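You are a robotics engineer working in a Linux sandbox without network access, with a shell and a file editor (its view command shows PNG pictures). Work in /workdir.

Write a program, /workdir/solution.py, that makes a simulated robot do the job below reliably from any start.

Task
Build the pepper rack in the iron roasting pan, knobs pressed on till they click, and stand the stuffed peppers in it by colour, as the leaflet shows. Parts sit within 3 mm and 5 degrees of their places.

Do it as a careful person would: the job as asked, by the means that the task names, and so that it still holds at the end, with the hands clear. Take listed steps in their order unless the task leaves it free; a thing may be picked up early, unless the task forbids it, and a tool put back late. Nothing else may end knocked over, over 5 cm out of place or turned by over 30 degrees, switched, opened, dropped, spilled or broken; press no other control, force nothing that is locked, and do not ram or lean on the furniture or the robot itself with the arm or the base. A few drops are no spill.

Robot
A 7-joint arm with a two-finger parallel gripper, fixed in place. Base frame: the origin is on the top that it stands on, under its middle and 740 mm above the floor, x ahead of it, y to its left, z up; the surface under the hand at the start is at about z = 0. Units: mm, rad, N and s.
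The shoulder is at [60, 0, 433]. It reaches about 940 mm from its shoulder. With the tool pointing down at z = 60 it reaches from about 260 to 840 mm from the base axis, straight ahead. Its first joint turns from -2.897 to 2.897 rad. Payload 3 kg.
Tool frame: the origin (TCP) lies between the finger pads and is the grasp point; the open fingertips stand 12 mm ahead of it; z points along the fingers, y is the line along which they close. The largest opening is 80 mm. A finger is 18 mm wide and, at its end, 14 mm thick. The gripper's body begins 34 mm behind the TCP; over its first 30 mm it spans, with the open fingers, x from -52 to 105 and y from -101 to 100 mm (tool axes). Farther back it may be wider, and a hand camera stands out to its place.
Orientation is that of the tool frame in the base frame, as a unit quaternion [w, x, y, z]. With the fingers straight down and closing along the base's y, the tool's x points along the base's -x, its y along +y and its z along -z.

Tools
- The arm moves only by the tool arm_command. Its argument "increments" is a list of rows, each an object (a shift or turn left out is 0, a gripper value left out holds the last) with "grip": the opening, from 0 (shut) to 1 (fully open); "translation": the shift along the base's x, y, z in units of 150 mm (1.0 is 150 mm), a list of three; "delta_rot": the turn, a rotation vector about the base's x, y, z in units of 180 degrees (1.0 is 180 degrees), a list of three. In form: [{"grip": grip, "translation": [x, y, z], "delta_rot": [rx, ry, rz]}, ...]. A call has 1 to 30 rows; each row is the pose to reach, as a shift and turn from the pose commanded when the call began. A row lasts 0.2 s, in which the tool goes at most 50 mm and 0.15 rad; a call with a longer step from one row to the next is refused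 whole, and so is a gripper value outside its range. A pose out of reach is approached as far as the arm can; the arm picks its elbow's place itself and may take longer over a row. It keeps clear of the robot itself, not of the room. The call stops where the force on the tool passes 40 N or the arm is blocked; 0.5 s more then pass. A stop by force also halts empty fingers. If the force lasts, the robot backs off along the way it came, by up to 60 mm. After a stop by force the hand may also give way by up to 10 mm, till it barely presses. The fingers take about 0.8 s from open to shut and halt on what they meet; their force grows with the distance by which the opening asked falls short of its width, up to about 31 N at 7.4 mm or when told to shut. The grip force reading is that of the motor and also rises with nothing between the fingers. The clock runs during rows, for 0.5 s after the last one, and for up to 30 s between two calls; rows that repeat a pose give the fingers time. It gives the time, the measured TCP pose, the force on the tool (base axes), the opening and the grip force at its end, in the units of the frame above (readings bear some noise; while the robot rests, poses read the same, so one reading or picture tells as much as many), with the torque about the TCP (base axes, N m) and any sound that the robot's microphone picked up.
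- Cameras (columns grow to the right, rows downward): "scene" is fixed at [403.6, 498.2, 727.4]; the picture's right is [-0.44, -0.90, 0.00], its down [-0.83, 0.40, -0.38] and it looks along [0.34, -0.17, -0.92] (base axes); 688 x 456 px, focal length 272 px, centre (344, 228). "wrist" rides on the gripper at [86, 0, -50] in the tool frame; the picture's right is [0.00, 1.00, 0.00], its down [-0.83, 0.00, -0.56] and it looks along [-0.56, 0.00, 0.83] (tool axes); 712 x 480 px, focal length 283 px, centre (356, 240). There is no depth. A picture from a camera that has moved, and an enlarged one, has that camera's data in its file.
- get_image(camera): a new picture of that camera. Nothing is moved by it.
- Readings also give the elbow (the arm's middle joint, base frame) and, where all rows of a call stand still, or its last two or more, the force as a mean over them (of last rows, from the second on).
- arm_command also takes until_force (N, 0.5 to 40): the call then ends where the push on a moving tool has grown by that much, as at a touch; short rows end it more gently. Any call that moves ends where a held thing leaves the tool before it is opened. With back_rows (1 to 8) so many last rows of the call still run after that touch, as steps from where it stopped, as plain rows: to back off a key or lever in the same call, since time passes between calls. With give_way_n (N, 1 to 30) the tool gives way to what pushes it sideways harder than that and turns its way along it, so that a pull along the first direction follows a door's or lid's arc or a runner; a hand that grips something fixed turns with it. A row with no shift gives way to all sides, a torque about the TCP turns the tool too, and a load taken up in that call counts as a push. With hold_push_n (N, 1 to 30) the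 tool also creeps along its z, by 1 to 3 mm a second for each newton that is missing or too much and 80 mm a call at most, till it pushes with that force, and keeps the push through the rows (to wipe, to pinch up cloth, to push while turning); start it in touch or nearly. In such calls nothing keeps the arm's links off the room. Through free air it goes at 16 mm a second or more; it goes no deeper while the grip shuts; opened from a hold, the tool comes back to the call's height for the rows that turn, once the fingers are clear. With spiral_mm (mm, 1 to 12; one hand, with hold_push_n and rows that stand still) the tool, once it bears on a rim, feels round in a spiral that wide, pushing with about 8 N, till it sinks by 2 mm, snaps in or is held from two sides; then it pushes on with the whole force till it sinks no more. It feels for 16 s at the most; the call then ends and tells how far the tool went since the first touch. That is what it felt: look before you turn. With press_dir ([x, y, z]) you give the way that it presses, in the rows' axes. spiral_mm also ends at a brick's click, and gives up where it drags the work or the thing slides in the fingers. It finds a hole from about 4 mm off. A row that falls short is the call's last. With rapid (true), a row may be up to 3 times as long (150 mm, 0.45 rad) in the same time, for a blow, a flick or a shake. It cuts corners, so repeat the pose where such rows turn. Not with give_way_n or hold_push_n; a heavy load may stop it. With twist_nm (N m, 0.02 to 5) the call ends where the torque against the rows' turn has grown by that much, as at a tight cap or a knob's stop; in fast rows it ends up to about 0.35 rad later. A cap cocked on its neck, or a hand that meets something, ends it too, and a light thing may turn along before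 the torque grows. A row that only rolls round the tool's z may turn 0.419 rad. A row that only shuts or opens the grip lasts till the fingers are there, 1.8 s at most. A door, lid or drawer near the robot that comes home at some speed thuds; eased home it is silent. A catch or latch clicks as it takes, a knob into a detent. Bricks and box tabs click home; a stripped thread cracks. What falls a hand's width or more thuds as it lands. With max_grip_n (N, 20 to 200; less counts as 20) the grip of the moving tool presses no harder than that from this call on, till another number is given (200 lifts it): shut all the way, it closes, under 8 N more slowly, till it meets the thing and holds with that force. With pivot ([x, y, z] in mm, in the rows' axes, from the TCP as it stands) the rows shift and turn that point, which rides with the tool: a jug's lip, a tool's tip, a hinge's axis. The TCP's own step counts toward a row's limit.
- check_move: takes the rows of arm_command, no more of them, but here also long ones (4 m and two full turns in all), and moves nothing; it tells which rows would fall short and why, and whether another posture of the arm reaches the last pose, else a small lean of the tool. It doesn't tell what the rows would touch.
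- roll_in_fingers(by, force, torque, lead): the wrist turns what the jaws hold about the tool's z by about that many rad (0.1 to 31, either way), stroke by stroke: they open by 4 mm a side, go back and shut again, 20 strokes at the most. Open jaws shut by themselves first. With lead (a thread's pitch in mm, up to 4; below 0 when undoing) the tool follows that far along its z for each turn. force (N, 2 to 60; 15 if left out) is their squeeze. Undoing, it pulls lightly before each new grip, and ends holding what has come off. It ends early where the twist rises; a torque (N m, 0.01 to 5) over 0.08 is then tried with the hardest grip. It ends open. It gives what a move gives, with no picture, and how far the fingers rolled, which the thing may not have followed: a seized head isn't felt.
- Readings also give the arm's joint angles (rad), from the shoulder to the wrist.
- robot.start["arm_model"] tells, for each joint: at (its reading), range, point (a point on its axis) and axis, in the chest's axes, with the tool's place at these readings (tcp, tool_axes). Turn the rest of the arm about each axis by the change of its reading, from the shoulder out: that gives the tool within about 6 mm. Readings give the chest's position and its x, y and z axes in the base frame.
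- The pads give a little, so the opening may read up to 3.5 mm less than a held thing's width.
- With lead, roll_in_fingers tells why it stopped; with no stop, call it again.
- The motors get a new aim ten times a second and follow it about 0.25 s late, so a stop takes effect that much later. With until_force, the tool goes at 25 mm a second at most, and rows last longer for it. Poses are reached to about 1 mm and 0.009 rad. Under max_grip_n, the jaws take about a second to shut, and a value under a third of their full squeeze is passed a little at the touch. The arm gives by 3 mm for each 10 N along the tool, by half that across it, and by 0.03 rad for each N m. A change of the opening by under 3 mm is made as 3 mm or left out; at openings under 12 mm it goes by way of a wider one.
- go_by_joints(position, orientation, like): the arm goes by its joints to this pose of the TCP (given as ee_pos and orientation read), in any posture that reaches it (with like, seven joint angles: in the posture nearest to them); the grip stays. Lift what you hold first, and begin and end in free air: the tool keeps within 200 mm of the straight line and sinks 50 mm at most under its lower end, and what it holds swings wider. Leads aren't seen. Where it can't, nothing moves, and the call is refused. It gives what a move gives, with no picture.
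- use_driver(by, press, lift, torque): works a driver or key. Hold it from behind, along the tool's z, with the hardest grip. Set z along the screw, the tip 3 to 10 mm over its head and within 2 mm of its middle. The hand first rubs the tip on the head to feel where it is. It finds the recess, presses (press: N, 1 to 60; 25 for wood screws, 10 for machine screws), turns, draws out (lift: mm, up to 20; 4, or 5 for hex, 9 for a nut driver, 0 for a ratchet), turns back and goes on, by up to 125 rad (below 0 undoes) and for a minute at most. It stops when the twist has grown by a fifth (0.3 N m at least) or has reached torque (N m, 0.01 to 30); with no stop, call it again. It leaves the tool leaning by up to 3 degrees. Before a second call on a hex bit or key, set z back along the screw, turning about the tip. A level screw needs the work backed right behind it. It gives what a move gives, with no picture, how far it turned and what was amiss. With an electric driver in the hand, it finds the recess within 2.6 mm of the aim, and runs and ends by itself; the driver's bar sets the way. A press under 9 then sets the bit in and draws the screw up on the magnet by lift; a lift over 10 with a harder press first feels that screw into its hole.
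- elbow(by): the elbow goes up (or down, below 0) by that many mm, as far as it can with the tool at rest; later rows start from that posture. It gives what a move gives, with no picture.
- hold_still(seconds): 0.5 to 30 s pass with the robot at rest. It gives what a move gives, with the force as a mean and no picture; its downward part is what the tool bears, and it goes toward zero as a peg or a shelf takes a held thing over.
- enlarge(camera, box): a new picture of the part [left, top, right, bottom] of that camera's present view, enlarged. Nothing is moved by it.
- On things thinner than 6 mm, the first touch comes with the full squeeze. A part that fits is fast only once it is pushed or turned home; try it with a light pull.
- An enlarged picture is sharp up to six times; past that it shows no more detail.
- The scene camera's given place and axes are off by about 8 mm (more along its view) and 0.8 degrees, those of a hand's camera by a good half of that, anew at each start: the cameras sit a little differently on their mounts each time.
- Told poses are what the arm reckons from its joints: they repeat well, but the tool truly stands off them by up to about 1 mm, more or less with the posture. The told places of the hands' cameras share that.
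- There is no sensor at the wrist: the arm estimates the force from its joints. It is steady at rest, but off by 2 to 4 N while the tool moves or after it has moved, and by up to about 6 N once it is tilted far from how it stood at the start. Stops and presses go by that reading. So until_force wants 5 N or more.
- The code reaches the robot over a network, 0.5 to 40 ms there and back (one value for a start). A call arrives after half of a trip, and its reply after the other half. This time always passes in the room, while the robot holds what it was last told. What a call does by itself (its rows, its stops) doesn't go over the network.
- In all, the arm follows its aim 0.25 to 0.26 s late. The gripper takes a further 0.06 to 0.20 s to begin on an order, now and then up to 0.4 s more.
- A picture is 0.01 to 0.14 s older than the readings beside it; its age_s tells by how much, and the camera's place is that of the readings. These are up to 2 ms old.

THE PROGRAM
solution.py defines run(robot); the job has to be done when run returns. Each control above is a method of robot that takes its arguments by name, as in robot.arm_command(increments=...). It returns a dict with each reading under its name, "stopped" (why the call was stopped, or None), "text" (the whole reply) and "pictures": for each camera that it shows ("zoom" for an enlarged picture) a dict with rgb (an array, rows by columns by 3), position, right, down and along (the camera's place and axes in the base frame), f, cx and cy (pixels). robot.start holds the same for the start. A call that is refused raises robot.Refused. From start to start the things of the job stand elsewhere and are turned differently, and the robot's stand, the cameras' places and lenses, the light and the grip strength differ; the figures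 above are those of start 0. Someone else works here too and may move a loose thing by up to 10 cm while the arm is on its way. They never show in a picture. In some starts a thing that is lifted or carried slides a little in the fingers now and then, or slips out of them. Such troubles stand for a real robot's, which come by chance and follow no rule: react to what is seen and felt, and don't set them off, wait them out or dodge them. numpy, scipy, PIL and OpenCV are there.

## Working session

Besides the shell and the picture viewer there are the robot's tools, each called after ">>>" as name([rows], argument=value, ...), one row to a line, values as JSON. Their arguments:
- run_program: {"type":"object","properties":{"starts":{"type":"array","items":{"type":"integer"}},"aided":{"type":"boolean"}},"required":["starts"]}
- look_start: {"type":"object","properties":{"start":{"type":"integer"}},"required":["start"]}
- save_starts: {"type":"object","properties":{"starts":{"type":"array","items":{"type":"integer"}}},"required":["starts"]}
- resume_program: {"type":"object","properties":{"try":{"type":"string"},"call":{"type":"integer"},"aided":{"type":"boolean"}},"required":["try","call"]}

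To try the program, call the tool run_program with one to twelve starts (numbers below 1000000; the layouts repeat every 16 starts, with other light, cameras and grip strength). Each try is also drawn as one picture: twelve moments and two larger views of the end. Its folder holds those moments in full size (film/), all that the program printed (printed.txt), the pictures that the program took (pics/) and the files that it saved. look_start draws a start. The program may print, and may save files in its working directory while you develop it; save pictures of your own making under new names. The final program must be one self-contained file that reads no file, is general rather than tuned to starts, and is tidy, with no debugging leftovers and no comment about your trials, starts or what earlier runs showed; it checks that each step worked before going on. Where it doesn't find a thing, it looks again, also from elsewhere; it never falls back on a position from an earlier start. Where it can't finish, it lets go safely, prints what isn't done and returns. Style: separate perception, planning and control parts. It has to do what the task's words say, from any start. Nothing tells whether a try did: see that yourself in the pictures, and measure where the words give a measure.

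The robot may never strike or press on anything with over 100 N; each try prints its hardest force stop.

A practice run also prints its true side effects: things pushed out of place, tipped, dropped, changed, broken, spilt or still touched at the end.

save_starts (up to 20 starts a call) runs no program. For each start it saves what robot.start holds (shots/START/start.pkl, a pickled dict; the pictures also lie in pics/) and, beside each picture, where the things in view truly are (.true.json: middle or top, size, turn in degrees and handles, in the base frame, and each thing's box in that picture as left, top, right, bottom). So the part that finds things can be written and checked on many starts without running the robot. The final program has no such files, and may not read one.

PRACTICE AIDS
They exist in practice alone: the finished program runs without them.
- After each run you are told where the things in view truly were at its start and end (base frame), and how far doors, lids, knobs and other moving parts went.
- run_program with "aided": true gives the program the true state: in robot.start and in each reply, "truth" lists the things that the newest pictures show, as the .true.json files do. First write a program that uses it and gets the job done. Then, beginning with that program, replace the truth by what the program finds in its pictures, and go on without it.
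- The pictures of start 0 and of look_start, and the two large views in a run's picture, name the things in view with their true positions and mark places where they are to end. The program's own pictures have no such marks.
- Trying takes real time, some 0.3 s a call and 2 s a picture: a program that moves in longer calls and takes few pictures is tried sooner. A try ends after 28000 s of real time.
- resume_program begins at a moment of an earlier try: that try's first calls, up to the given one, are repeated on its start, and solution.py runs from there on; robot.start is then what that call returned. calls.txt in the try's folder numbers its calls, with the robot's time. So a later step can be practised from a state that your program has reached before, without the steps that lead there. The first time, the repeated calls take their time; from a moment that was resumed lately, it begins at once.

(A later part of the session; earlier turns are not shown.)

```bash
cd /workdir && ls && wc -l src/*.py && cat mk.sh && cat src/00_head.py src/10_geometry.py src/20_things.py
```

```text
__pycache__
dev
m0.png
m1.png
m2.png
m3.png
mk.sh
mont.py
pics
runs
shots
solution.py
src
src_v1
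src_v2
src_v3
src_v4
start0
   25 src/00_head.py
  141 src/10_geometry.py
  461 src/20_things.py
  363 src/30_perception.py
  304 src/40_planning.py
  206 src/50_control.py
  453 src/60_job.py
 1953 total
#!/bin/bash
cd /workdir; cat src/*.py "$@" > solution.py; python -m py_compile solution.py && wc -l solution.py
"""Build the pepper rack in the roasting pan and stand the stuffed peppers in it.

The leaflet's steps: two legs into the pan's slots, the holed plate onto their pins, a knob pressed
onto each pin, then the yellow peppers into the middle row, the green ones into the inner holes of
the outer rows and the red ones into the corners.

Units are mm, rad and N. A pose is a 4x4 matrix, in the base frame unless it is said otherwise.
Parts of the program: geometry, the things of the job, perception, planning, control, the job.
"""
import copy
from collections import Counter
from dataclasses import dataclass, field
from itertools import chain, islice

import cv2
import numpy as np
from scipy import ndimage
from scipy.optimize import least_squares, linear_sum_assignment
from scipy.spatial.transform import Rotation


class Setback(Exception):
    """A step did not work out; it may be tried again after a fresh look."""


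# ======================================================================================= geometry

inverse = np.linalg.inv
norm = np.linalg.norm
POINTING_DOWN = np.diag([-1.0, 1.0, -1.0])


def frame(position=(0, 0, 0), turn=(0, 0, 0)):
    """The pose with this origin and rotation vector."""
    pose = np.eye(4)
    pose[:3, :3] = Rotation.from_rotvec(turn).as_matrix()
    pose[:3, 3] = position
    return pose


def level(x=0.0, y=0.0, z=0.0, yaw=0.0):
    """An upright pose."""
    return frame((x, y, z), (0, 0, yaw))


def raised(pose, height):
    return level(z=height) @ pose


def turn_about(height, turn):
    """A turn about a point of the z axis."""
    return frame((0, 0, height), turn) @ level(z=-height)


def transform(pose, points):
    """Points (M, 3) under one pose, or under each of a stack of poses."""
    moved = np.asarray(points, float) @ np.swapaxes(pose[..., :3, :3], -1, -2)
    return moved + (pose[:3, 3] if pose.ndim == 2 else pose[:, None, :3, 3])


def turn_between(start, end):
    """The rotation vector that takes one pose's axes to another's."""
    return Rotation.from_matrix(end[..., :3, :3] @ np.swapaxes(start[..., :3, :3], -1, -2)).as_rotvec()


def yaw_of(pose):
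    return np.arctan2(pose[1, 0], pose[0, 0])


def tilt_of(pose):
    return np.arccos(np.clip(pose[2, 2], -1, 1))


def tool_pose(position, heading, lean=0.0, roll=0.0):
    """A tool pose, or a stack of them. The hand camera looks towards the heading, and a lean
    below zero raises it."""
    angles = np.stack(np.broadcast_arrays(heading, roll, np.negative(lean)), -1)
    pose = np.zeros(angles.shape[:-1] + (4, 4))
    pose[..., :3, :3] = Rotation.from_euler("ZXY", angles).as_matrix() @ POINTING_DOWN
    pose[..., :3, 3] = position
    pose[..., 3, 3] = 1
    return pose


def tool_angles(pose):
    """Heading, lean and roll of a tool pose, or of a stack of them."""
    return (np.arctan2(-pose[..., 0, 1], pose[..., 1, 1]), np.arctan2(-pose[..., 2, 0], -pose[..., 2, 2]),
            np.arcsin(np.clip(pose[..., 2, 1], -1, 1)))


def wrap(angle, middle=0.0):
    return (angle - middle + np.pi) % (2 * np.pi) - np.pi + middle


def grid(centre, radius, step):
    """The points of a square grid that lie within a circle."""
    ticks = np.arange(-(radius // step), radius // step + 1) * step
    offsets = np.stack(np.meshgrid(ticks, ticks), -1).reshape(-1, 2)
    return offsets[norm(offsets, axis=1) <= radius] + np.asarray(centre[:2])


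def outline(half_x, half_y, corner, z):
    """The vertices of a level rounded rectangle, counter-clockwise."""
    angles = np.linspace(0, 2 * np.pi, 48, endpoint=False) + np.pi / 48
    rays = np.stack([np.cos(angles), np.sin(angles)], 1)
    points = np.sign(rays) * [half_x - corner, half_y - corner] + corner * rays
    return np.c_[points, np.full(len(points), z)]


def circle(radius, z, centre=(0, 0)):
    return outline(radius, radius, radius, z) + [centre[0], centre[1], 0]


def along(loop, count, measure=None):
    """Evenly spaced points on a closed polygon, with their unit tangents. The spacing is taken on
    `measure`, the same polygon in other coordinates, where that is given."""
    measure = loop if measure is None else measure
    lengths = norm(np.roll(measure, -1, 0) - measure, axis=1) + 1e-9
    ends = np.cumsum(lengths)
    stations = (np.arange(count) + 0.5) * ends[-1] / count
    side = np.searchsorted(ends, stations)
    steps = (np.roll(loop, -1, 0) - loop)[side]
    points = loop[side] + steps * (1 - (ends[side] - stations) / lengths[side])[:, None]
    return points, steps / (norm(steps, axis=1, keepdims=True) + 1e-9)


def turned_body(profile):
    """Surface points of a round body from its (height, radius) profile."""
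    return np.concatenate([circle(radius, height) for height, radius in profile])


class Block:
    """A box with rounded upright edges: the stand-in for a solid in tests of clearance."""

    def __init__(self, xs, ys, zs, corner=0.0, pose=np.eye(4)):
        spans = np.sort([xs, ys, zs], axis=1)
        self.half = (spans[:, 1] - spans[:, 0]) / 2
        self.pose = pose @ frame(spans.mean(1))
        self.corner = corner

    def under(self, pose):
        block = copy.copy(self)
        block.pose = pose @ self.pose
        return block

    def distance(self, points):
        local = np.abs((points - self.pose[:3, 3]) @ self.pose[:3, :3]) - self.half
        x, y = local[..., 0] + self.corner, local[..., 1] + self.corner
        side = np.hypot(np.maximum(x, 0), np.maximum(y, 0)) + np.minimum(np.maximum(x, y), 0) - self.corner
        end = local[..., 2]
        return np.hypot(np.maximum(side, 0), np.maximum(end, 0)) + np.minimum(np.maximum(side, end), 0)

    def surface(self, spacing):
        ticks = [np.linspace(-half, half, int(np.ceil(2 * half / spacing)) + 1) for half in self.half]
        points = np.stack(np.meshgrid(*ticks), -1).reshape(-1, 3)
        points = points[np.isclose(np.abs(points), self.half).any(1)]
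        core = np.clip(points[:, :2], self.corner - self.half[:2], self.half[:2] - self.corner)
        beyond = points[:, :2] - core
        points[:, :2] = core + beyond * np.minimum(1, self.corner / (norm(beyond, axis=1, keepdims=True) + 1e-9))
        return transform(self.pose, points)


def post(radius, zs, x=0.0, y=0.0):
    return Block((x - radius, x + radius), (y - radius, y + radius), zs, corner=radius)


# ========================================================================== the things of the job

PAN_FLOOR, PAN_TOP, PLATE_TOP, PIN_X = 5.0, 20.0, 2.7, 114.0
BOARD_TOP, HOLDER_HEIGHT = 8.0, 14.0
RACK_HEIGHT = PAN_FLOOR + 40.0
HOLES = {"yellow": [(-50, 0), (0, 0), (50, 0)],
         "green": [(x, y) for x in (-25, 25) for y in (-44, 44)],
         "red": [(x, y) for x in (-75, 75) for y in (-44, 44)]}
ALL_HOLES = [hole for holes in HOLES.values() for hole in holes]
PEPPER_PROFILE = [(0, 4), (5, 6.3), (10, 8), (20, 10.6), (30, 12.2), (40, 13.3), (50, 14), (60, 14.2),
                  (64, 14), (67, 13), (69, 10.5), (70, 8)]
KNOB_CAP = [(19.5, 13), (21, 14), (27.3, 14), (29, 13.6), (30.4, 12.6), (31.5, 11.2), (32.2, 9.5), (32.4, 8)]
KNOB_STEM = [(0, 11.9), (19.5, 11.9)]
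LOOSE_PLAY = (2, 0.7, 2, 0, 0.12, 0)

# Cues weigh the logarithms of red, green and blue so that a thing scores higher than what is beside it.
BRIGHT, DARK, STEEL, BLUE = (0.2, 0.3, 0.5), (-0.33, -0.33, -0.33), (-0.7, 0, 1), (0, 0, 1)
REDDISH = (1, -1.5, 0.5)
SKIN_CUES = {"yellow": (0, 1, -1), "red": (1, -1, 0), "green": (-0.75, 1, -0.25)}


class Rim:
    """Sharp edges of a flat face, as level loops in the frame `face` that have the material on their left.
    Edges that run along x get `crowding` times their share of the points."""

    def __init__(self, loops, count, cue, face=np.eye(4), sunk=False, crowding=1):
        samples = [along(loop, count, loop * (crowding, 1, 1)) for loop in loops]
        points, tangents = map(np.concatenate, zip(*samples))
        self.points, self.tangents, self.normal = transform(face, points), tangents @ face[:3, :3].T, face[:3, 2]
        self.cue, self.sunk = cue, sunk

    def trace(self, pose, view):
        """Points and tangents of the edges that show. A hole's far rim merges with its wall."""
        sight = transform(inverse(pose), view.eye) - self.points
        shown = sight @ self.normal > 0.25 * norm(sight, axis=1)
        if self.sunk:
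            shown &= (sight * np.cross(self.tangents, self.normal)).sum(1) < 0.1 * sight @ self.normal
        return self.points[shown], self.tangents[shown]


class Silhouette:
    """The outline of a thing made of convex pieces, each given by its surface points."""

    def __init__(self, pieces, count, cue=None):
        self.pieces, self.count, self.cue = pieces, count, cue

    def trace(self, pose, view):
        pixels = [view.project(transform(pose, piece)).astype(np.float32) for piece in self.pieces]
        corners = [cv2.convexHull(uv, clockwise=True, returnPoints=False)[:, 0] for uv in pixels]
        traced = []
        for own, piece in enumerate(self.pieces):
            points, tangents = along(piece[corners[own]], self.count, pixels[own][corners[own]])
            outer = np.ones(len(points), bool)
            for other in set(range(len(self.pieces))) - {own}:
                polygon = pixels[other][corners[other]]
                outer &= [cv2.pointPolygonTest(polygon, tuple(uv), True) < -1
                          for uv in view.project(transform(pose, points)).tolist()]
            traced.append((points[outer], tangents[outer]))
        return tuple(map(np.concatenate, zip(*traced)))


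class Probes:
    """Pairs of spots, one on a thing and one beside it, by whose contrast it is searched for."""

    def __init__(self, loops, count, gap, cue, scale=0.25, face=np.eye(4)):
        points, tangents = map(np.concatenate, zip(*[along(loop, count) for loop in loops]))
        outward = np.cross(tangents, (0, 0, 1))
        self.spots = np.stack([transform(face, points + side * gap * outward) for side in (-1, 1)])
        self.gap, self.cue, self.scale = gap, cue, scale


@dataclass(eq=False)
class Fallen:
    """How a part that has fallen is searched for and taken: its probes, the turns (degrees, about x and y)
    and heights of its middle that are tried, the moves that leave it looking much the same, its grasps,
    and its pose when it lies on a level top with its weight over the origin."""
    probes: Probes
    tips: list
    heights: range
    lookalikes: list
    grasps: list
    lying: np.ndarray = None


@dataclass(eq=False)
class Grasp:
    """A way to hold a part: the tool's pose in the part's frame, and the fingers' opening before it is taken,
    on it and to let it go. `play` is how far it may shift and turn between the pads; None where that does
    no harm. To ease the hand's lean, it may be let go at a slant and some height, from where it tips into place."""
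    tool: np.ndarray
    opening: float
    width: float
    release: float
    cost: float
    play: tuple
    slant: np.ndarray = None
    lift: float = 0.0

    def placings(self, poses, tool):
        """The poses of the tool, which is at `tool` in the part's frame, that leave the part at these poses."""
        return raised(poses @ (tool if self.slant is None else self.slant @ tool), self.lift)


@dataclass(eq=False)
class Kind:
    """What is known of one kind of thing. Its frame is upright, with the origin at its foot. A part is carried
    `hover` above its place, lined up at the heights of its `pauses` and pushed home to within `home_gap`."""
    name: str
    blocks: list
    pieces: list
    edges: list
    probes: Probes
    rest_height: float = 0.0
    least_merit: float = 0.5
    round: bool = False
    hides_its_edges: bool = False
    all_edges: list = field(default_factory=list)
    fallen: Fallen = None
    grasps: list = field(default_factory=list)
    holder: list = field(default_factory=list)
    hover: float = 70.0
    pauses: tuple = (28.0,)
    squeeze: float = 200.0
    push: float = 10.0
    home_gap: float = 11.0

    @property
    def turns(self):
        """The turns about its upright axis that leave it as it is."""
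        return np.array([level(yaw=yaw) for yaw in np.arange(0, 2 * np.pi - 0.01, np.pi / 12 if self.round else np.pi)])

    @property
    def middle(self):
        heights = np.concatenate(self.pieces)[:, 2]
        return np.array([0, 0, (heights.min() + heights.max()) / 2])


def box_corners(xs, ys, zs):
    return np.array([(x, y, z) for x in xs for y in ys for z in zs], float)


def grasps_at(point, headings, leans, openings, cost=0.0, play=(0.15, 0.15, 1, 0, 0, 0), face=np.eye(4)):
    """Grasps about one point, from above a face; the more the hand leans, the more it costs."""
    return [Grasp(face @ tool_pose(point, np.radians(heading), np.radians(lean)), *openings, cost + abs(lean) / 25, play)
            for heading in headings for lean in leans]


def side_grasps(height, leans, overlap, openings, cost=0.0, play=LOOSE_PLAY, slant=0, lift=0.0):
    """Grasps on a point of a part's axis, with the fingertips `overlap` beyond it."""
    return [Grasp(tool_pose((0, 0, height), 0, np.radians(lean)) @ level(z=overlap - 12), *openings,
                  cost + (abs(lean) - slant) / 40, play,
                  turn_about(17, (0, np.radians(slant) * np.sign(lean), 0)) if slant else None, lift)
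            for lean in leans]


def both_ways(angles):
    return [side * angle for side in (-1, 1) for angle in angles]


def flank(height):
    """A frame on a part's axis whose z points out of the part's side."""
    return frame((0, 0, height), (0, np.pi / 2, 0))


def end_for_end(height):
    return turn_about(height, (np.pi, 0, 0))


def lying(tilt, balance, height):
    """The pose of a part that is tilted (degrees), with a point of its axis at some height over the origin."""
    return frame((0, 0, height), (0, np.radians(tilt), 0)) @ level(z=-balance)


def hole_loops(z):
    return [circle(15.85, z, hole)[::-1] for hole in ALL_HOLES]


def make_pan():
    wall = np.concatenate([outline(134, 79, 11.5, 0), outline(135, 80, 12.4, 16.3), outline(134, 79, 11.4, 18.7),
                           outline(131.8, 76.8, 9.2, 20)])
    blocks = [Block((-135, 135), (-80, 80), (0, PAN_FLOOR), corner=12)]
    for side in (-1, 1):
        blocks += [Block((-135, 135), (72 * side, 80 * side), (0, 20)),
                   Block((104 * side, 135 * side), (-80, 80), (0, 20))]
    return Kind("pan", blocks, [wall], [Silhouette([wall], 160, DARK)],
                Probes([outline(135, 80, 12, 17)], 48, 10, DARK), least_merit=0.3)


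def make_leaflet():
    """An A3 card that leans back on a prop; the origin is the middle of its lower edge. The wall is
    behind it, askew by up to ten degrees."""
    slope = frame(turn=(np.radians(60), 0, 0))
    sheet = outline(210, 148.5, 0.5, 0) + (0, 152.5, 0)
    blocks = [Block((-214, 214), (0, 305), (-25, 3), pose=slope), Block((-214, 214), (120, 200), (0, 200)),
              Block((-214, 214), (45, 120), (0, 75))]
    blocks += [Block((0, 900 * side), (0, 600), (0, 900), pose=level(y=185, yaw=-side * np.radians(10)))
               for side in (-1, 1)]
    return Kind("leaflet", blocks, [transform(slope, sheet)], [Rim([sheet], 140, BRIGHT, slope)],
                Probes([sheet], 48, 18, BRIGHT, face=slope), least_merit=0.3)


def make_leg():
    body = box_corners((-4, 4), (-55, 55), (0, 40))
    pin = turned_body([(40, 4), (55, 4), (60, 1.7)])
    top, side = outline(3.45, 54.4, 0.1, 40), outline(19.4, 54.4, 0.1, 4)
    sides = [flank(20), level(yaw=np.pi) @ flank(20)]
    all_edges = [Rim([top], 70, None, face, crowding=5) for face in (np.eye(4), end_for_end(20))]
    all_edges += [Rim([side], 90, None, face) for face in sides] + [Silhouette([pin], 44), Rim([circle(1.7, 60)], 14, None)]

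    openings, flat, spinning = (28, 8, 24), (0, 0.15, 1, 0, 0, 0.01), (0, 0.15, 1, 0, 0, 0.08)
    grasps = []
    for point, cost in (((0, 0, 35), 0.0), ((0, 0, 43), 0.8), ((0, -25, 36), 1.5), ((0, 25, 36), 1.5)):
        grasps += grasps_at(point, [90], (0, -15, -30, -42, 15), openings, cost, flat)
    grasps += grasps_at((0, 0, 54), range(0, 180, 15), [0], openings, 3.0, spinning)
    grasps += grasps_at((0, 0, 56), range(0, 180, 15), [-15, -30], openings, 3.0, spinning)

    swinging = (2, 0.7, 2, 0, 0.12, 0.06)
    rescuing = side_grasps(53, [*range(-98, -49, 8), 42, 50, 58], 7, (18, 8, 18), 0.0, swinging)
    for overlap, cost in ((4, 2.0), (2.5, 5.0)):
        rescuing += side_grasps(51.5, range(-114, -65, 8), overlap, (18, 8, 18), cost, swinging)
    for shift in (-38, -20, 20, 38):
        for height, leans, cost in ((9, [0], 0.0), (11.5, (0, -15, 15), 1.0), (13, (-30, -42, 25), 1.0)):
            for skew in (0, -0.15, 0.15):
                rescuing += grasps_at((0, shift, height), (-90, 90), leans, (49, 40, 49), cost + abs(shift) / 20 + 20 * abs(skew),
                                      (2, 0.7, 2, abs(skew), 0.12, 0), sides[0] @ frame(turn=(0, skew, 0)))
    fallen = Fallen(Probes([side], 32, 6, STEEL, 0.15, sides[0]), [(0, 65), (0, 90), (0, 115)], range(4, 50, 10),
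                    [end_for_end(20)], grasps + rescuing, lying(90, 20.5, 4))
    return Kind("leg", [Block((-4, 4), (-55, 55), (0, 40)), post(4, (40, 60))], [body, pin],
                [Rim([top], 160, STEEL, crowding=3)], Probes([top], 32, 3.6, STEEL, 0.15), rest_height=BOARD_TOP,
                hides_its_edges=True, all_edges=all_edges, fallen=fallen, grasps=grasps,
                holder=[Block((-10, 10), (-62, 62), (-BOARD_TOP, HOLDER_HEIGHT))])


def make_plate():
    spans = [((-128, 128), (-68, 68), (0, PLATE_TOP))]
    spans += [((-128, 128), (65 * side, 68 * side), (0, 13)) for side in (-1, 1)]
    wide, narrow, play = (80, 68.5, 80), (35, 18.5, 33), (0.5, 0.5, 2, 0.01, 0.02, 0.02)
    grasps = []
    for height, lean, cost in ((3, 0, 0.0), (4, -10, 1.0), (8, 0, 6.0), (12.2, 0, 8.0)):
        grasps += grasps_at((0, 0, height), [90], [lean], wide, cost, play)
    for shift in (-25, 25):
        grasps += grasps_at((shift, 0, 4), [90], (0, -10, -18), narrow, 2.5, play)
    probes = Probes(hole_loops(PLATE_TOP), 5, 7, BLUE)
    fallen = Fallen(probes, [(0, 0), (14, 0), (-14, 0), (0, 10), (0, -10)], range(7, 75, 11), [], grasps)
    return Kind("plate", [Block(*span) for span in spans], [box_corners(*span) for span in spans],
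                [Rim(hole_loops(PLATE_TOP), 32, BLUE, sunk=True)], probes, rest_height=22.0, hides_its_edges=True,
                all_edges=[Rim(hole_loops(PLATE_TOP), 48, None, sunk=True)], fallen=fallen, grasps=grasps,
                holder=[Block((95 * side, 108 * side), (-76, 76), (-22, 0)) for side in (-1, 1)], hover=65.0)


def make_knob():
    pieces = [turned_body(KNOB_CAP), turned_body(KNOB_STEM)]
    bore = Rim([circle(4.2, 0)[::-1]], 24, BRIGHT, end_for_end(0))
    grasps = grasps_at((0, 0, 25), [0], (0, -12, -24, -36), (46, 27, 40))
    rescuing = grasps_at((0, 0, 4), (-90, 90), [0], (44, 32, 42), 2.0, LOOSE_PLAY, flank(16))
    for slant in (0, 20):
        rescuing += side_grasps(24, both_ways(range(36, 110, 12)), 7, (40, 27, 38), slant / 20, slant=slant)
        rescuing += side_grasps(8, both_ways(range(126, 180, 12)), 8, (38, 24, 36), slant / 20, slant=slant)
    turns = [(turn, 0, 0) for turn in np.arange(1, 8) * np.pi / 4] + [(0, np.pi / 2, 0), (0, -np.pi / 2, 0)]
    fallen = Fallen(Probes([circle(15, 0)], 12, 7, REDDISH, 0.15, flank(16)), [(0, 90)],
                    range(14, 90, 10), [turn_about(16, turn) for turn in turns], grasps + rescuing, lying(84, 17, 13.6))
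    return Kind("knob", [post(14, (19, 32)), post(12, (0, 19))], pieces, [Silhouette(pieces, 60)],
                Probes([circle(14.5, 27)], 12, 6.5, REDDISH, 0.15), rest_height=BOARD_TOP, round=True,
                all_edges=[Silhouette(pieces, 70), bore], fallen=fallen, grasps=grasps)


def make_pepper():
    body, filling = turned_body(PEPPER_PROFILE), circle(8.3, 68.8)
    section = [(height, side * radius, 0) for side in (-1, 1) for height, radius in PEPPER_PROFILE[::-side]]
    openings = (39, 27, 34)
    grasps = []
    for height, leans, cost in ((62, (0, -12, -24, -32), 0.0), (66, (0, -12, -24, -32), 1.0), (70, (-36, -41), 2.5)):
        grasps += grasps_at((0, 0, height), [0], leans, openings, cost, None)
    rescuing = grasps_at((0, 0, 4), (-90, 90), [0], (80, 69, 78), 4.0, LOOSE_PLAY, flank(35))
    rescuing += side_grasps(56, both_ways(range(36, 122, 12)), 7, openings)
    rescuing += side_grasps(56, both_ways(range(48, 110, 12)), 7, openings, 1.5, slant=28, lift=20.0)
    fallen = Fallen(Probes([np.array(section, float)], 20, 6, None, 0.25, frame(turn=(0, -np.pi / 2, 0))),
                    [(0, 20), (0, 55), (0, 85)], range(12, 95, 10), [end_for_end(38)], grasps + rescuing, lying(86, 45, 13.8))
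    return Kind("pepper", [post(14.3, (40, 66)), post(12, (66, 70)), post(13, (20, 40)), post(10, (0, 20))], [body],
                [Rim([filling], 40, BLUE)], Probes([filling], 12, 3.2, BLUE, 0.5), rest_height=5.0, least_merit=0.3,
                round=True, all_edges=[Silhouette([body], 140), Rim([filling], 60, BLUE)], fallen=fallen, grasps=grasps,
                holder=[post(42, (-5, 30))], hover=85.0, pauses=(52.0, 9.0), squeeze=20.0, push=6.0, home_gap=22.0)


PAN, LEAFLET, LEG, PLATE, KNOB, PEPPER = (make() for make in (make_pan, make_leaflet, make_leg, make_plate,
                                                              make_knob, make_pepper))
RACK_HOLES = Rim(hole_loops(RACK_HEIGHT + PLATE_TOP), 32, BLUE, sunk=True)

# The leaflet's steps: the kind of part, its colour, and its seats in the pan's frame.
STEPS = [(LEG, None, [level(x, 0, PAN_FLOOR) for x in (-PIN_X, PIN_X)]),
         (PLATE, None, [level(0, 0, RACK_HEIGHT)]),
         (KNOB, None, [level(x, 0, RACK_HEIGHT + 3) for x in (-PIN_X, PIN_X)])]
STEPS += [(PEPPER, colour, [level(x, y, PAN_FLOOR) for x, y in holes]) for colour, holes in HOLES.items()]

# The parts board, seen from under the plate's middle with the legs towards -y.
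BOARD = Block((-140, 140), (-215, 85), (-BOARD_TOP, 0))

# The table, and the robot's own platform, column and pole.
STAND = [Block((-195, 149), (-131, 222), (0, 102)), post(82, (0, 420), x=60), post(45, (0, 900), x=-150, y=170)]
STAND_PIECES = [box_corners((-195, 149), (-131, 222), (67, 102)), turned_body([(100, 80), (240, 80)]) + (60, 0, 0)]
TABLE = Block((-2000, 2000), (-2000, 2000), (-200, 0))


def finger_spans(opening):
    """The pads and shanks of the fingers in the tool's frame."""
    spans = []
    for side in (-1, 1):
        face = side * opening / 2
        spans += [((-9, 9), (face, face + side * 14.5), (-8, 12)),
                  ((-9, 9), (face + side * 4, face + side * 18), (-13, -8)),
                  ((-9, 9), (face + side * 6, face + side * 22), (-19, -13)),
                  ((-10, 10), (face + side * 6, face + side * 27), (-36, -19))]
    return spans


HAND = [Block((-22, 22), (-101, 101), (-50, -35), corner=15), Block((-30, 30), (-101, 101), (-100, -50), corner=20),
        Block((-52, -20), (-20, 20), (-88, -43.5)),
        Block((-16, 16), (-17, 17), (-32, -3), pose=frame((86, 0, -50), (0, np.radians(-34), 0))),
        Block((20, 100), (-10, 10), (-110, -70)), post(48, (-250, -100))]


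@dataclass(eq=False)
class Thing:
    kind: Kind
    pose: np.ndarray
    colour: str = None

    @property
    def name(self):
        return f"{self.colour} {self.kind.name}" if self.colour else self.kind.name

    @property
    def middle(self):
        return transform(self.pose, self.kind.middle)

    @property
    def upright(self):
        return tilt_of(self.pose) < 0.01

    def blocks(self):
        return [block.under(self.pose) for block in self.kind.blocks]

    def pieces(self):
        return [transform(self.pose, piece) for piece in self.kind.pieces]


@dataclass(eq=False)
class Spot:
    """A place for a part: a pose in the frame of the thing that it belongs to, else in the base frame."""
    kind: Kind
    offset: np.ndarray
    owner: Thing = None
    colour: str = None

    @property
    def pose(self):
        return self.offset if self.owner is None else self.owner.pose @ self.offset

    @property
    def poses(self):
        return self.pose @ self.kind.turns

    def bears(self, part, above=4.0):
        """Tells whether a part stands on this spot, or up to some height above it."""
        x, y, z = (part.pose - self.pose)[:3, 3]
        turned = min(norm(turn_between(pose, part.pose)) for pose in self.poses)
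        return part.kind is self.kind and np.hypot(x, y) < 3.5 and -4 < z < above and turned < (0.2 if self.kind.round else 0.08)


@dataclass(eq=False)
class Hold:
    """A part in the fingers, with its pose in the tool's frame as it was taken and as it is now."""
    part: Thing
    grasp: Grasp
    taken: np.ndarray

    def __post_init__(self):
        self.pose = self.taken

    def points(self):
        return np.concatenate([block.under(self.pose).surface(8) for block in self.part.kind.blocks])


class World:
    """Where the program believes that things are."""

    def __init__(self):
        self.forget()

    def forget(self):
        self.pan = None
        self.leaflet = None
        self.steps = []
        self.built = {}
        self.loose = []
        self.lost = []
        self.hold = None
        self.board = None
        self.holders = []
        self.homes = []

    def set_pan(self, pan):
        self.pan = pan
        self.steps = [[Spot(kind, seat, pan, colour) for seat in seats] for kind, colour, seats in STEPS]

    def set_board(self, plate, leg):
        far_side = transform(inverse(plate.pose), leg.middle)[1] > 0
        self.board = level(*plate.pose[:2, 3], BOARD_TOP, yaw_of(plate.pose) + np.pi * far_side)
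        self.holders.append(BOARD.under(self.board))

    @property
    def racked(self):
        return any(seat.kind is PLATE for seat in self.built)

    def open_seats(self):
        """The empty seats of the first step that isn't done."""
        return next(filter(None, ([seat for seat in step if seat not in self.built] for step in self.steps)), [])

    def things(self, *left_out):
        known = [self.pan, self.leaflet, *self.loose, *self.built.values()]
        return [thing for thing in known if thing is not None and thing not in left_out]

    def obstacles(self, *left_out):
        return [TABLE] + STAND + self.holders + [block for thing in self.things(*left_out) for block in thing.blocks()]

    def screens(self, *left_out):
        """The convex pieces that may hide things from a camera."""
        return STAND_PIECES + [piece for thing in self.things(*left_out) for piece in thing.pieces()]

    def supply(self, kind, colour=None):
        return [part for part in self.loose if part.kind is kind and colour in (None, part.colour)]

    def add(self, part):
        """Take note of a part that stands as it was laid out, and of what holds it."""
        self.loose.append(part)
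        self.homes.append(Spot(part.kind, part.pose))
        self.holders += [block.under(part.pose) for block in part.kind.holder]

    def regain(self, part, pose):
        """A lost part has been found. It may stand in a seat, but a knob there has yet to be pressed."""
        self.lost.remove(part)
        part.pose = pose
        for seat in (seat for step in self.steps for seat in step if seat not in self.built):
            if seat.bears(part) and seat.colour == part.colour and part.kind is not KNOB:
                self.built[seat], part.pose = part, seat.pose
                return
        self.loose.append(part)

    def lose(self, part):
        """A part is not where it was believed to be. Its pose stays, as the place to search round."""
        self.loose = [other for other in self.loose if other is not part]
        self.built = {seat: other for seat, other in self.built.items() if other is not part}
        self.lost.append(part)

    def move(self, thing, pose):
        thing.pose = pose
        if thing is self.pan:
            for seat, part in self.built.items():
                part.pose = seat.pose
```

```bash
cd /workdir && cat src/30_perception.py
```

```text
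# ===================================================================================== perception

# How far a fitted pose may go from its first guess: shifts along and turns about three axes.
SLIDING = (20, 20, 0, 0, 0, 0.2)
SHIFTING = (20, 20, 0, 0, 0, 0)
NUDGED = (1, 1, 0, 0, 0, 0.02)
TUMBLING = (20, 20, 20, 0.4, 0.4, 0.4)
MOUNT_ERROR = (4, 4, 8, 0.015, 0.015, 0.015)
FIXED = (0, 0, 0, 0, 0, 0)
SKIN_SHADES = {"yellow": (-0.1, -0.25, -1.2), "red": (-0.35, -1.6, -1.5), "green": (-1.4, -1.05, -1.6), None: (0, 0, 0)}


def camera_pose(picture):
    """The told pose of a picture's camera: x right, y down, z along its view."""
    axes = np.array([picture["right"], picture["down"], picture["along"]], float).T
    return frame(picture["position"], Rotation.from_matrix(axes).as_rotvec())


class Camera:
    def __init__(self, mount):
        self.mount = mount


class View:
    """A picture, with the pose of its camera's carrier and a mask of the parts that can be used."""

    def __init__(self, picture, camera, carrier):
        self.rgb = np.asarray(picture["rgb"], np.uint8)
        self.focal, self.centre = picture["f"], np.array([picture["cx"], picture["cy"]]) - 0.5
        self.camera, self.carrier = camera, carrier
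        self.mask = np.zeros(self.rgb.shape[:2], np.uint8)
        self.mask[3:-3, 3:-3] = 1

    @property
    def pose(self):
        return self.carrier @ self.camera.mount

    @property
    def eye(self):
        return self.pose[:3, 3]

    def remounted(self, mount_error):
        view = copy.copy(self)
        view.camera = Camera(self.camera.mount @ mount_error)
        return view

    def project(self, points, mount_error=np.eye(4)):
        local = transform(inverse(self.pose @ mount_error), points)
        return self.centre + self.focal * local[..., :2] / np.maximum(local[..., 2:], 5)

    def scale_at(self, point):
        """Pixels per mm."""
        return self.focal / max(transform(inverse(self.pose), point)[2], 20)

    def without(self, pieces, above=-np.inf):
        """This view, less what these convex pieces hide of things at or below a height."""
        view = copy.copy(self)
        view.mask = self.mask.copy()
        for piece in pieces:
            if piece[:, 2].max() > above + 2 and (transform(inverse(self.pose), piece)[:, 2] > 5).any():
                pixels = np.clip(self.project(np.maximum(piece, (-np.inf, -np.inf, above))), -2e4, 2e4)
                polygon = cv2.convexHull(pixels.astype(np.int32))
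                cv2.fillConvexPoly(view.mask, polygon, 0)
                cv2.polylines(view.mask, [polygon], True, 0, 7)
        return view

    def lookup(self, image, pixels):
        height, width = self.mask.shape
        return image[np.clip(pixels[..., 1] + 0.5, 0, height - 1).astype(int),
                     np.clip(pixels[..., 0] + 0.5, 0, width - 1).astype(int)]

    def shows(self, points):
        return self.lookup(self.mask, self.project(points)) > 0

    def tone(self, cue):
        """The cue's value in each pixel, or NaN where the view can't be used."""
        tone = np.log(cv2.GaussianBlur(self.rgb.astype(np.float32), (0, 0), 0.7) + 10) @ np.float32(cue)
        return np.where(self.mask > 0, tone, np.float32(np.nan))


@dataclass
class Fit:
    """A fitted pose, the share of the edge points in view that bear it out, the count of those that do so
    strongly less a share of the others, and how far (mm) they leave it free to shift."""
    pose: np.ndarray
    support: float
    evidence: float
    doubt: float
    mount_error: np.ndarray


def match_edge(edge, pose, view, screens, reach):
    """Look across a modelled edge, up to `reach` mm, for the step in the picture that it belongs to.
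    Gives the model's points in view, the pixels found for them (NaN: none), the edge's normals and the
    strengths of the steps."""
    points, tangents = edge.trace(pose, view)
    placed = transform(pose, points)
    shown = view.without(screens, placed[:, 2].mean()).shows(placed) if len(points) else []
    if not np.any(shown):
        return np.zeros((0, 3)), np.zeros((0, 2)), np.zeros((0, 2)), np.zeros(0)
    points, tangents, placed = points[shown], tangents[shown], placed[shown]
    pixels = view.project(placed)
    direction = view.project(transform(pose, points + 0.05 * tangents)) - pixels
    direction /= norm(direction, axis=1, keepdims=True) + 1e-12
    normals = direction[:, ::-1] * (-1, 1)

    span = max(2.0, reach * view.scale_at(placed.mean(0)))
    steps = np.arange(-span - 3, span + 3.01, 0.5)
    profiles = 0
    for aside in (-1, 0, 1):
        spots = np.float32(pixels[:, None] + steps[:, None] * normals[:, None] + aside * direction[:, None])
        profiles += (cv2.remap(view.rgb, spots, None, cv2.INTER_CUBIC, borderMode=cv2.BORDER_REPLICATE) / 255) ** 2.2 / 3
    slopes = ndimage.gaussian_filter1d(profiles, 1.8, axis=1, order=1)
    slopes /= ndimage.gaussian_filter1d(profiles, 8, axis=1) + 0.004
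    response = norm(slopes, axis=2) / 1.7 if edge.cue is None else -slopes @ edge.cue
    peaks = (response >= np.roll(response, 1, 1)) & (response > np.roll(response, -1, 1)) & (np.abs(steps) <= span)
    merit = np.where(peaks & (response > 0.012), response * np.exp(-0.5 * (steps / span) ** 2), 0)
    best = np.clip(merit.argmax(1), 1, len(steps) - 2)
    offsets = np.where(merit.max(1) > 0, steps[best], np.nan)

    # The dividing by brightness pulls a peak to its dark side; the plain slope tells where the step is.
    rows = np.arange(len(points))[:, None]
    plain = ndimage.gaussian_filter1d(profiles, 1.8, axis=1, order=1)
    plain = np.einsum("psc,pc->ps", plain, slopes[rows[:, 0], best])
    near = np.clip(best[:, None] + np.arange(-3, 4), 1, len(steps) - 2)
    top = near[rows[:, 0], plain[rows, near].argmax(1)]
    before, at, after = plain[rows, top[:, None] + (-1, 0, 1)].T
    offsets += steps[top] - steps[best] + np.clip(0.25 * (before - after) / np.minimum(before - 2 * at + after, -1e-12), -0.5, 0.5)
    return points, pixels + offsets[:, None] * normals, normals, merit.max(1)


def fit(edges, guess, views, screens=(), freedom=SLIDING, slack=4.0, pivot=None, mount_freedom=FIXED):
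    """Move a pose till its edges lie on those in the views. It shifts along and turns about the axes
    of `pivot` (upright through its origin by default), and may be `slack` mm off at first."""
    pivot = level(*guess[:3, 3]) if pivot is None else pivot
    spread = np.r_[freedom, mount_freedom].astype(float)
    free = spread > 0

    def poses(values):
        change = np.zeros(12)
        change[free] = values * spread[free]
        return pivot @ frame(change[:3], change[3:6]) @ inverse(pivot) @ guess, frame(change[6:9], change[9:])

    def misses(values, matches):
        pose, mount_error = poses(values)
        return [((view.project(transform(pose, points), mount_error) - found) * normals).sum(1)
                for view, (points, found, normals, _) in matches]

    def residuals(values, matches):
        return np.r_[np.nan_to_num(np.concatenate(misses(values, matches))), 0.5 * values]

    values = np.zeros(free.sum())
    rounds = [slack] + [reach for reach in (8, 4, 2, 1) if reach < slack] + [1]
    for reach in rounds:
        pose, mount_error = poses(values)
        matches = [(view, match_edge(edge, pose, view.remounted(mount_error), screens, reach))
                   for view in views for edge in edges]
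        scale = np.mean([view.scale_at(pose[:3, 3]) for view in views])
        solution = least_squares(residuals, values, args=(matches,), loss="cauchy",
                                 f_scale=max(0.5, reach * scale / 4), max_nfev=12)
        values = solution.x
    pose, mount_error = poses(values)
    close = np.concatenate([np.abs(miss) < max(1.0, 0.5 * view.scale_at(pose[:3, 3]))
                            for miss, (view, _) in zip(misses(values, matches), matches)])
    slopes = solution.jac[:len(close)][close]
    deviations = np.sqrt(np.diag(inverse(slopes.T @ slopes + np.eye(len(values))))) * spread[free]
    strengths = np.concatenate([match[-1] for _, match in matches])
    evidence = (close * np.minimum(1, strengths / 0.06) - 0.3).sum()
    return Fit(pose, close.mean() if len(close) else 0.0, evidence, deviations.max(), mount_error)


def tones_for(probes, views, screens, pose):
    """Each view with its picture of the probes' cue, less what is hidden at the probes' height."""
    height = transform(pose, probes.spots[0])[:, 2].mean()
    return [(view, view.without(screens, height).tone(probes.cue)) for view in views]


def contrast(probes, tones, pose, shifts, stride=1, caution=0.25):
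    """How well the probes tell a thing from its surroundings (up to 1), for each level shift of a pose.
    With more caution, a thing that is only partly in view scores less."""
    spots = transform(pose, probes.spots[:, ::stride].reshape(-1, 3))
    total, count = 0.0, caution * len(spots) / 2
    for view, tone in tones:
        to_camera = inverse(view.pose)
        local = np.float32(transform(to_camera, spots)) + np.float32(shifts @ to_camera[:3, :2].T)[:, None]
        pixels = np.float32(view.centre) + view.focal * local[..., :2] / np.maximum(local[..., 2:], 5)
        on, beside = np.split(view.lookup(tone, pixels), 2, axis=1)
        votes = np.tanh((on - beside) / probes.scale)
        total, count = total + np.nansum(votes, axis=1), count + np.isfinite(votes).sum(1)
    return total / count


def search(probes, views, screens, stance, centres, yaws, count=1, apart=20.0):
    """The best few (score, pose) among a stance turned to each yaw and shifted to each centre."""
    height = transform(stance, probes.spots[0])[:, 2].mean()
    tones = tones_for(probes, views, screens, stance)
    shown = [view.shows(np.c_[centres, np.full(len(centres), height)]) for view in views]
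    centres = centres[np.flatnonzero(np.any(shown, axis=0))]
    if not len(centres):
        return []
    candidates = []
    for yaw in yaws:
        turned = level(yaw=yaw) @ stance
        rough = contrast(probes, tones, turned, centres, stride=max(1, probes.spots.shape[1] // 7))
        likely = centres[np.argsort(-rough)[:max(100, len(centres) // 40)]]
        candidates.append(np.c_[contrast(probes, tones, turned, likely), likely, np.full(len(likely), yaw)])
    candidates, best = np.concatenate(candidates), []
    while len(candidates) and len(best) < count:
        score, x, y, yaw = candidates[candidates[:, 0].argmax()]
        best.append((score, level(x, y, 0, yaw) @ stance))
        candidates = candidates[norm(candidates[:, 1:3] - (x, y), axis=1) > apart]
    return best


def colour_at(views, points):
    """The median logarithms of red, green and blue at these points."""
    samples = np.concatenate([view.lookup(view.rgb, view.project(points))[view.shows(points)] for view in views])
    return np.median(np.log(samples + 10.0), axis=0) if len(samples) else np.zeros(3)


def pepper_colour(views, pose):
    """The skin's colour, judged against the pepper's own pale filling; None if it isn't a pepper's."""
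    skin, filling = (colour_at(views, transform(pose, circle(radius, 68))) for radius in (11.5, 4))
    distances = {name: norm(skin - filling - shade) for name, shade in SKIN_SHADES.items()}
    name = min(distances, key=distances.get)
    return name if distances[name] < 0.9 else None


def locate(thing, views, world, slack=4.0, mount_freedom=FIXED):
    """Fit a standing thing near where it is believed to be. Gives the fit and how clearly (up to 1) the
    views show the thing there."""
    kind, screens = thing.kind, world.screens(thing)
    result = fit(kind.edges, thing.pose, views, screens + thing.pieces() * kind.hides_its_edges,
                 SHIFTING if kind.round else SLIDING, slack, mount_freedom=mount_freedom)
    tones = tones_for(kind.probes, [view.remounted(result.mount_error) for view in views], screens, result.pose)
    return result, contrast(kind.probes, tones, result.pose, np.zeros((1, 2)), caution=0.1)[0]


def recognise_pan(views, world, slack):
    """The pan's pose, if the views show it near where it is believed to be. Only a very clear fit changes
    that belief, and the nearest one counts. Once the plate is on, its holes go before the pan's outline."""
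    pan, screens = world.pan, world.screens(world.pan)
    for edges in [[RACK_HOLES]] * world.racked + [PAN.edges]:
        borne_out = False
        for reach in sorted({1.0, 3.0, slack}):
            result = fit(edges, pan.pose, views, screens, SLIDING, reach)
            if result.support > 0.85 and result.doubt < 0.25:
                return result.pose
            shift = norm(transform(result.pose, PAN.pieces[0]) - pan.pieces()[0], axis=1).max()
            borne_out |= result.support > 0.65 and result.doubt < 0.6 and shift < 2
        if borne_out:
            return pan.pose
    return None


def recognise(thing, views, world, slack=3.0):
    """The thing's pose, if the views plainly show it near where it is believed to be."""
    if thing is world.pan:
        return recognise_pan(views, world, slack)
    if thing.upright:
        result, clearness = locate(thing, views, world, slack + 1)
        plain = result.support > 0.65 and result.doubt < 0.5 and (clearness > 0.3 or result.support > 0.9)
        if plain and (thing.kind is not PEPPER or pepper_colour(views, result.pose) == thing.colour):
            return result.pose
        if thing.kind is not LEG:
            return None
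    result = fit(thing.kind.all_edges, thing.pose, views, world.screens(thing), NUDGED, slack + 1)
    return result.pose if result.support > 0.5 + 0.1 * thing.upright else None


def find(kind, views, world, centre, radius, count=1, mount_freedom=FIXED):
    """Up to `count` standing things of a kind within a circle, the clearest first, each with its fit."""
    gap, size = kind.probes.gap, norm(kind.probes.spots[0, :, :2], axis=1).max()
    # Half a turn is enough: the other half looks the same, or has the leaflet facing away from the robot.
    yaws = [0.0] if kind.round else np.arctan2(centre[1], centre[0]) - np.arange(0, np.pi, 1.2 * gap / size)
    centres = grid(centre, radius, 0.8 * gap)
    for block in STAND + [block for thing in world.things() for block in thing.blocks()]:
        height = np.clip(block.pose[2, 3], kind.rest_height + 2, kind.rest_height + 2 * kind.middle[2])
        centres = centres[block.distance(np.c_[centres, np.full(len(centres), height)]) > 0]
    rated = []
    for score, pose in search(kind.probes, views, world.screens(), level(z=kind.rest_height), centres, yaws, 2 * count + 2):
        if score > 0.3:
            result, clearness = locate(Thing(kind, pose), views, world, 1.2 * gap, mount_freedom)
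            rated.append((clearness * result.support, Thing(kind, result.pose), result))
    found = []
    for merit, thing, result in sorted(rated, key=lambda entry: -entry[0]):
        if kind is PEPPER:
            thing.colour = pepper_colour(views, thing.pose)
        if merit > kind.least_merit and (kind is not PEPPER or thing.colour) \
                and all(block.distance(thing.middle) > 10 for other, _ in found for block in other.blocks()):
            found.append((thing, result))
    return found[:count]


def tidied(kind, pose):
    """A fitted pose, set upright if it is so within the fit's error. A round part that isn't gets a level y axis."""
    pieces = np.concatenate(kind.pieces) - kind.middle
    yaw = np.arctan2(pose[1, 2], pose[0, 2]) if kind.round else yaw_of(pose)
    tilt = tilt_of(pose) if tilt_of(pose) * norm(pieces, axis=1).max() > 4 else 0.0
    if tilt and not kind.round:
        return pose
    return level(*transform(pose, kind.middle), yaw) @ frame(turn=(0, tilt, 0)) @ frame(-kind.middle)


def fallen_probes(part):
    probes = copy.copy(part.kind.fallen.probes)
    probes.cue = probes.cue or SKIN_CUES[part.colour]
    return probes


def refit(part, views, world, slack):
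    """Fit a part that may lie in any way, from its believed pose and from those that look like it.
    Gives the fit and how clearly (up to 1) the views show the part there."""
    kind, screens = part.kind, world.screens(part)
    freedom = np.multiply(TUMBLING, (1, 1, 1, 1, 1, not kind.round))
    fits = [fit(kind.all_edges, pose, views, screens, freedom, slack, pose @ frame(kind.middle))
            for pose in [part.pose] + [part.pose @ move for move in kind.fallen.lookalikes]]
    result = max(fits, key=lambda result: result.evidence)
    if kind.round and tilt_of(result.pose) < 0.5:
        standing = level(*transform(result.pose, kind.middle)) @ frame(-kind.middle)
        upright = fit(kind.all_edges, standing, views, screens, (20, 20, 20, 0, 0, 0), 2.0)
        result = upright if upright.evidence > 0.9 * result.evidence else result
    result.pose = tidied(kind, result.pose)
    probes, pose = fallen_probes(part), result.pose
    if kind is KNOB:
        pose = frame(transform(pose, kind.middle), (0, np.pi / 2, 0)) @ frame(-kind.middle)
    elif tilt_of(pose) < 0.3:
        probes = kind.probes
    return result, contrast(probes, tones_for(probes, views, screens, pose), pose, np.zeros((1, 2)))[0]


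def find_fallen(part, views, world, centre, radius, ceiling):
    """The likeliest poses, in order, of a part that may lie in any way within a circle and below a ceiling."""
    kind, screens, probes = part.kind, world.screens(part), fallen_probes(part)
    size = norm(probes.spots[0] - kind.middle, axis=1).max()
    yaws = [0.0] if kind is KNOB else np.arange(0, 2 * np.pi if kind is PEPPER else np.pi, 1.4 * probes.gap / size)
    centres = grid(centre, radius, 0.9 * probes.gap)
    candidates = []
    for tip in kind.fallen.tips:
        for height in kind.fallen.heights:
            stance = frame((0, 0, height), np.radians([*tip, 0])) @ frame(-kind.middle)
            if height < ceiling and transform(stance, np.concatenate(kind.pieces))[:, 2].min() > -8:
                candidates += search(probes, views, screens, stance, centres, yaws, 3)
    rated, tried = [], [other.middle for other in world.things() if other.kind is kind]
    known = len(tried)
    for score, pose in sorted(candidates, key=lambda candidate: -candidate[0]):
        guess = Thing(kind, pose, part.colour)
        if score > 0.3 and len(tried) < known + 6 and all(norm(guess.middle - other) > 12 for other in tried):
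            tried.append(guess.middle)
            result, clearness = refit(guess, views, world, 1.3 * probes.gap)
            rated.append((clearness * result.support, result.pose))
    return [pose for merit, pose in sorted(rated, key=lambda entry: -entry[0]) if merit > 0.2]


def fit_in_hand(hold, view):
    """Fit a held part, which may have slid down between the pads, to a view from the hand."""
    tool = view.carrier
    pivot = level(*tool[:3, 3], tool_angles(tool)[0])
    fits = {drop: fit(hold.part.kind.all_edges, raised(tool @ hold.taken, -drop), [view], (), hold.grasp.play, 2.5, pivot)
            for drop in (0, 3, 6, 9)}
    return fits[max(fits, key=lambda drop: fits[drop].evidence * (1 - 0.012 * drop))]
```

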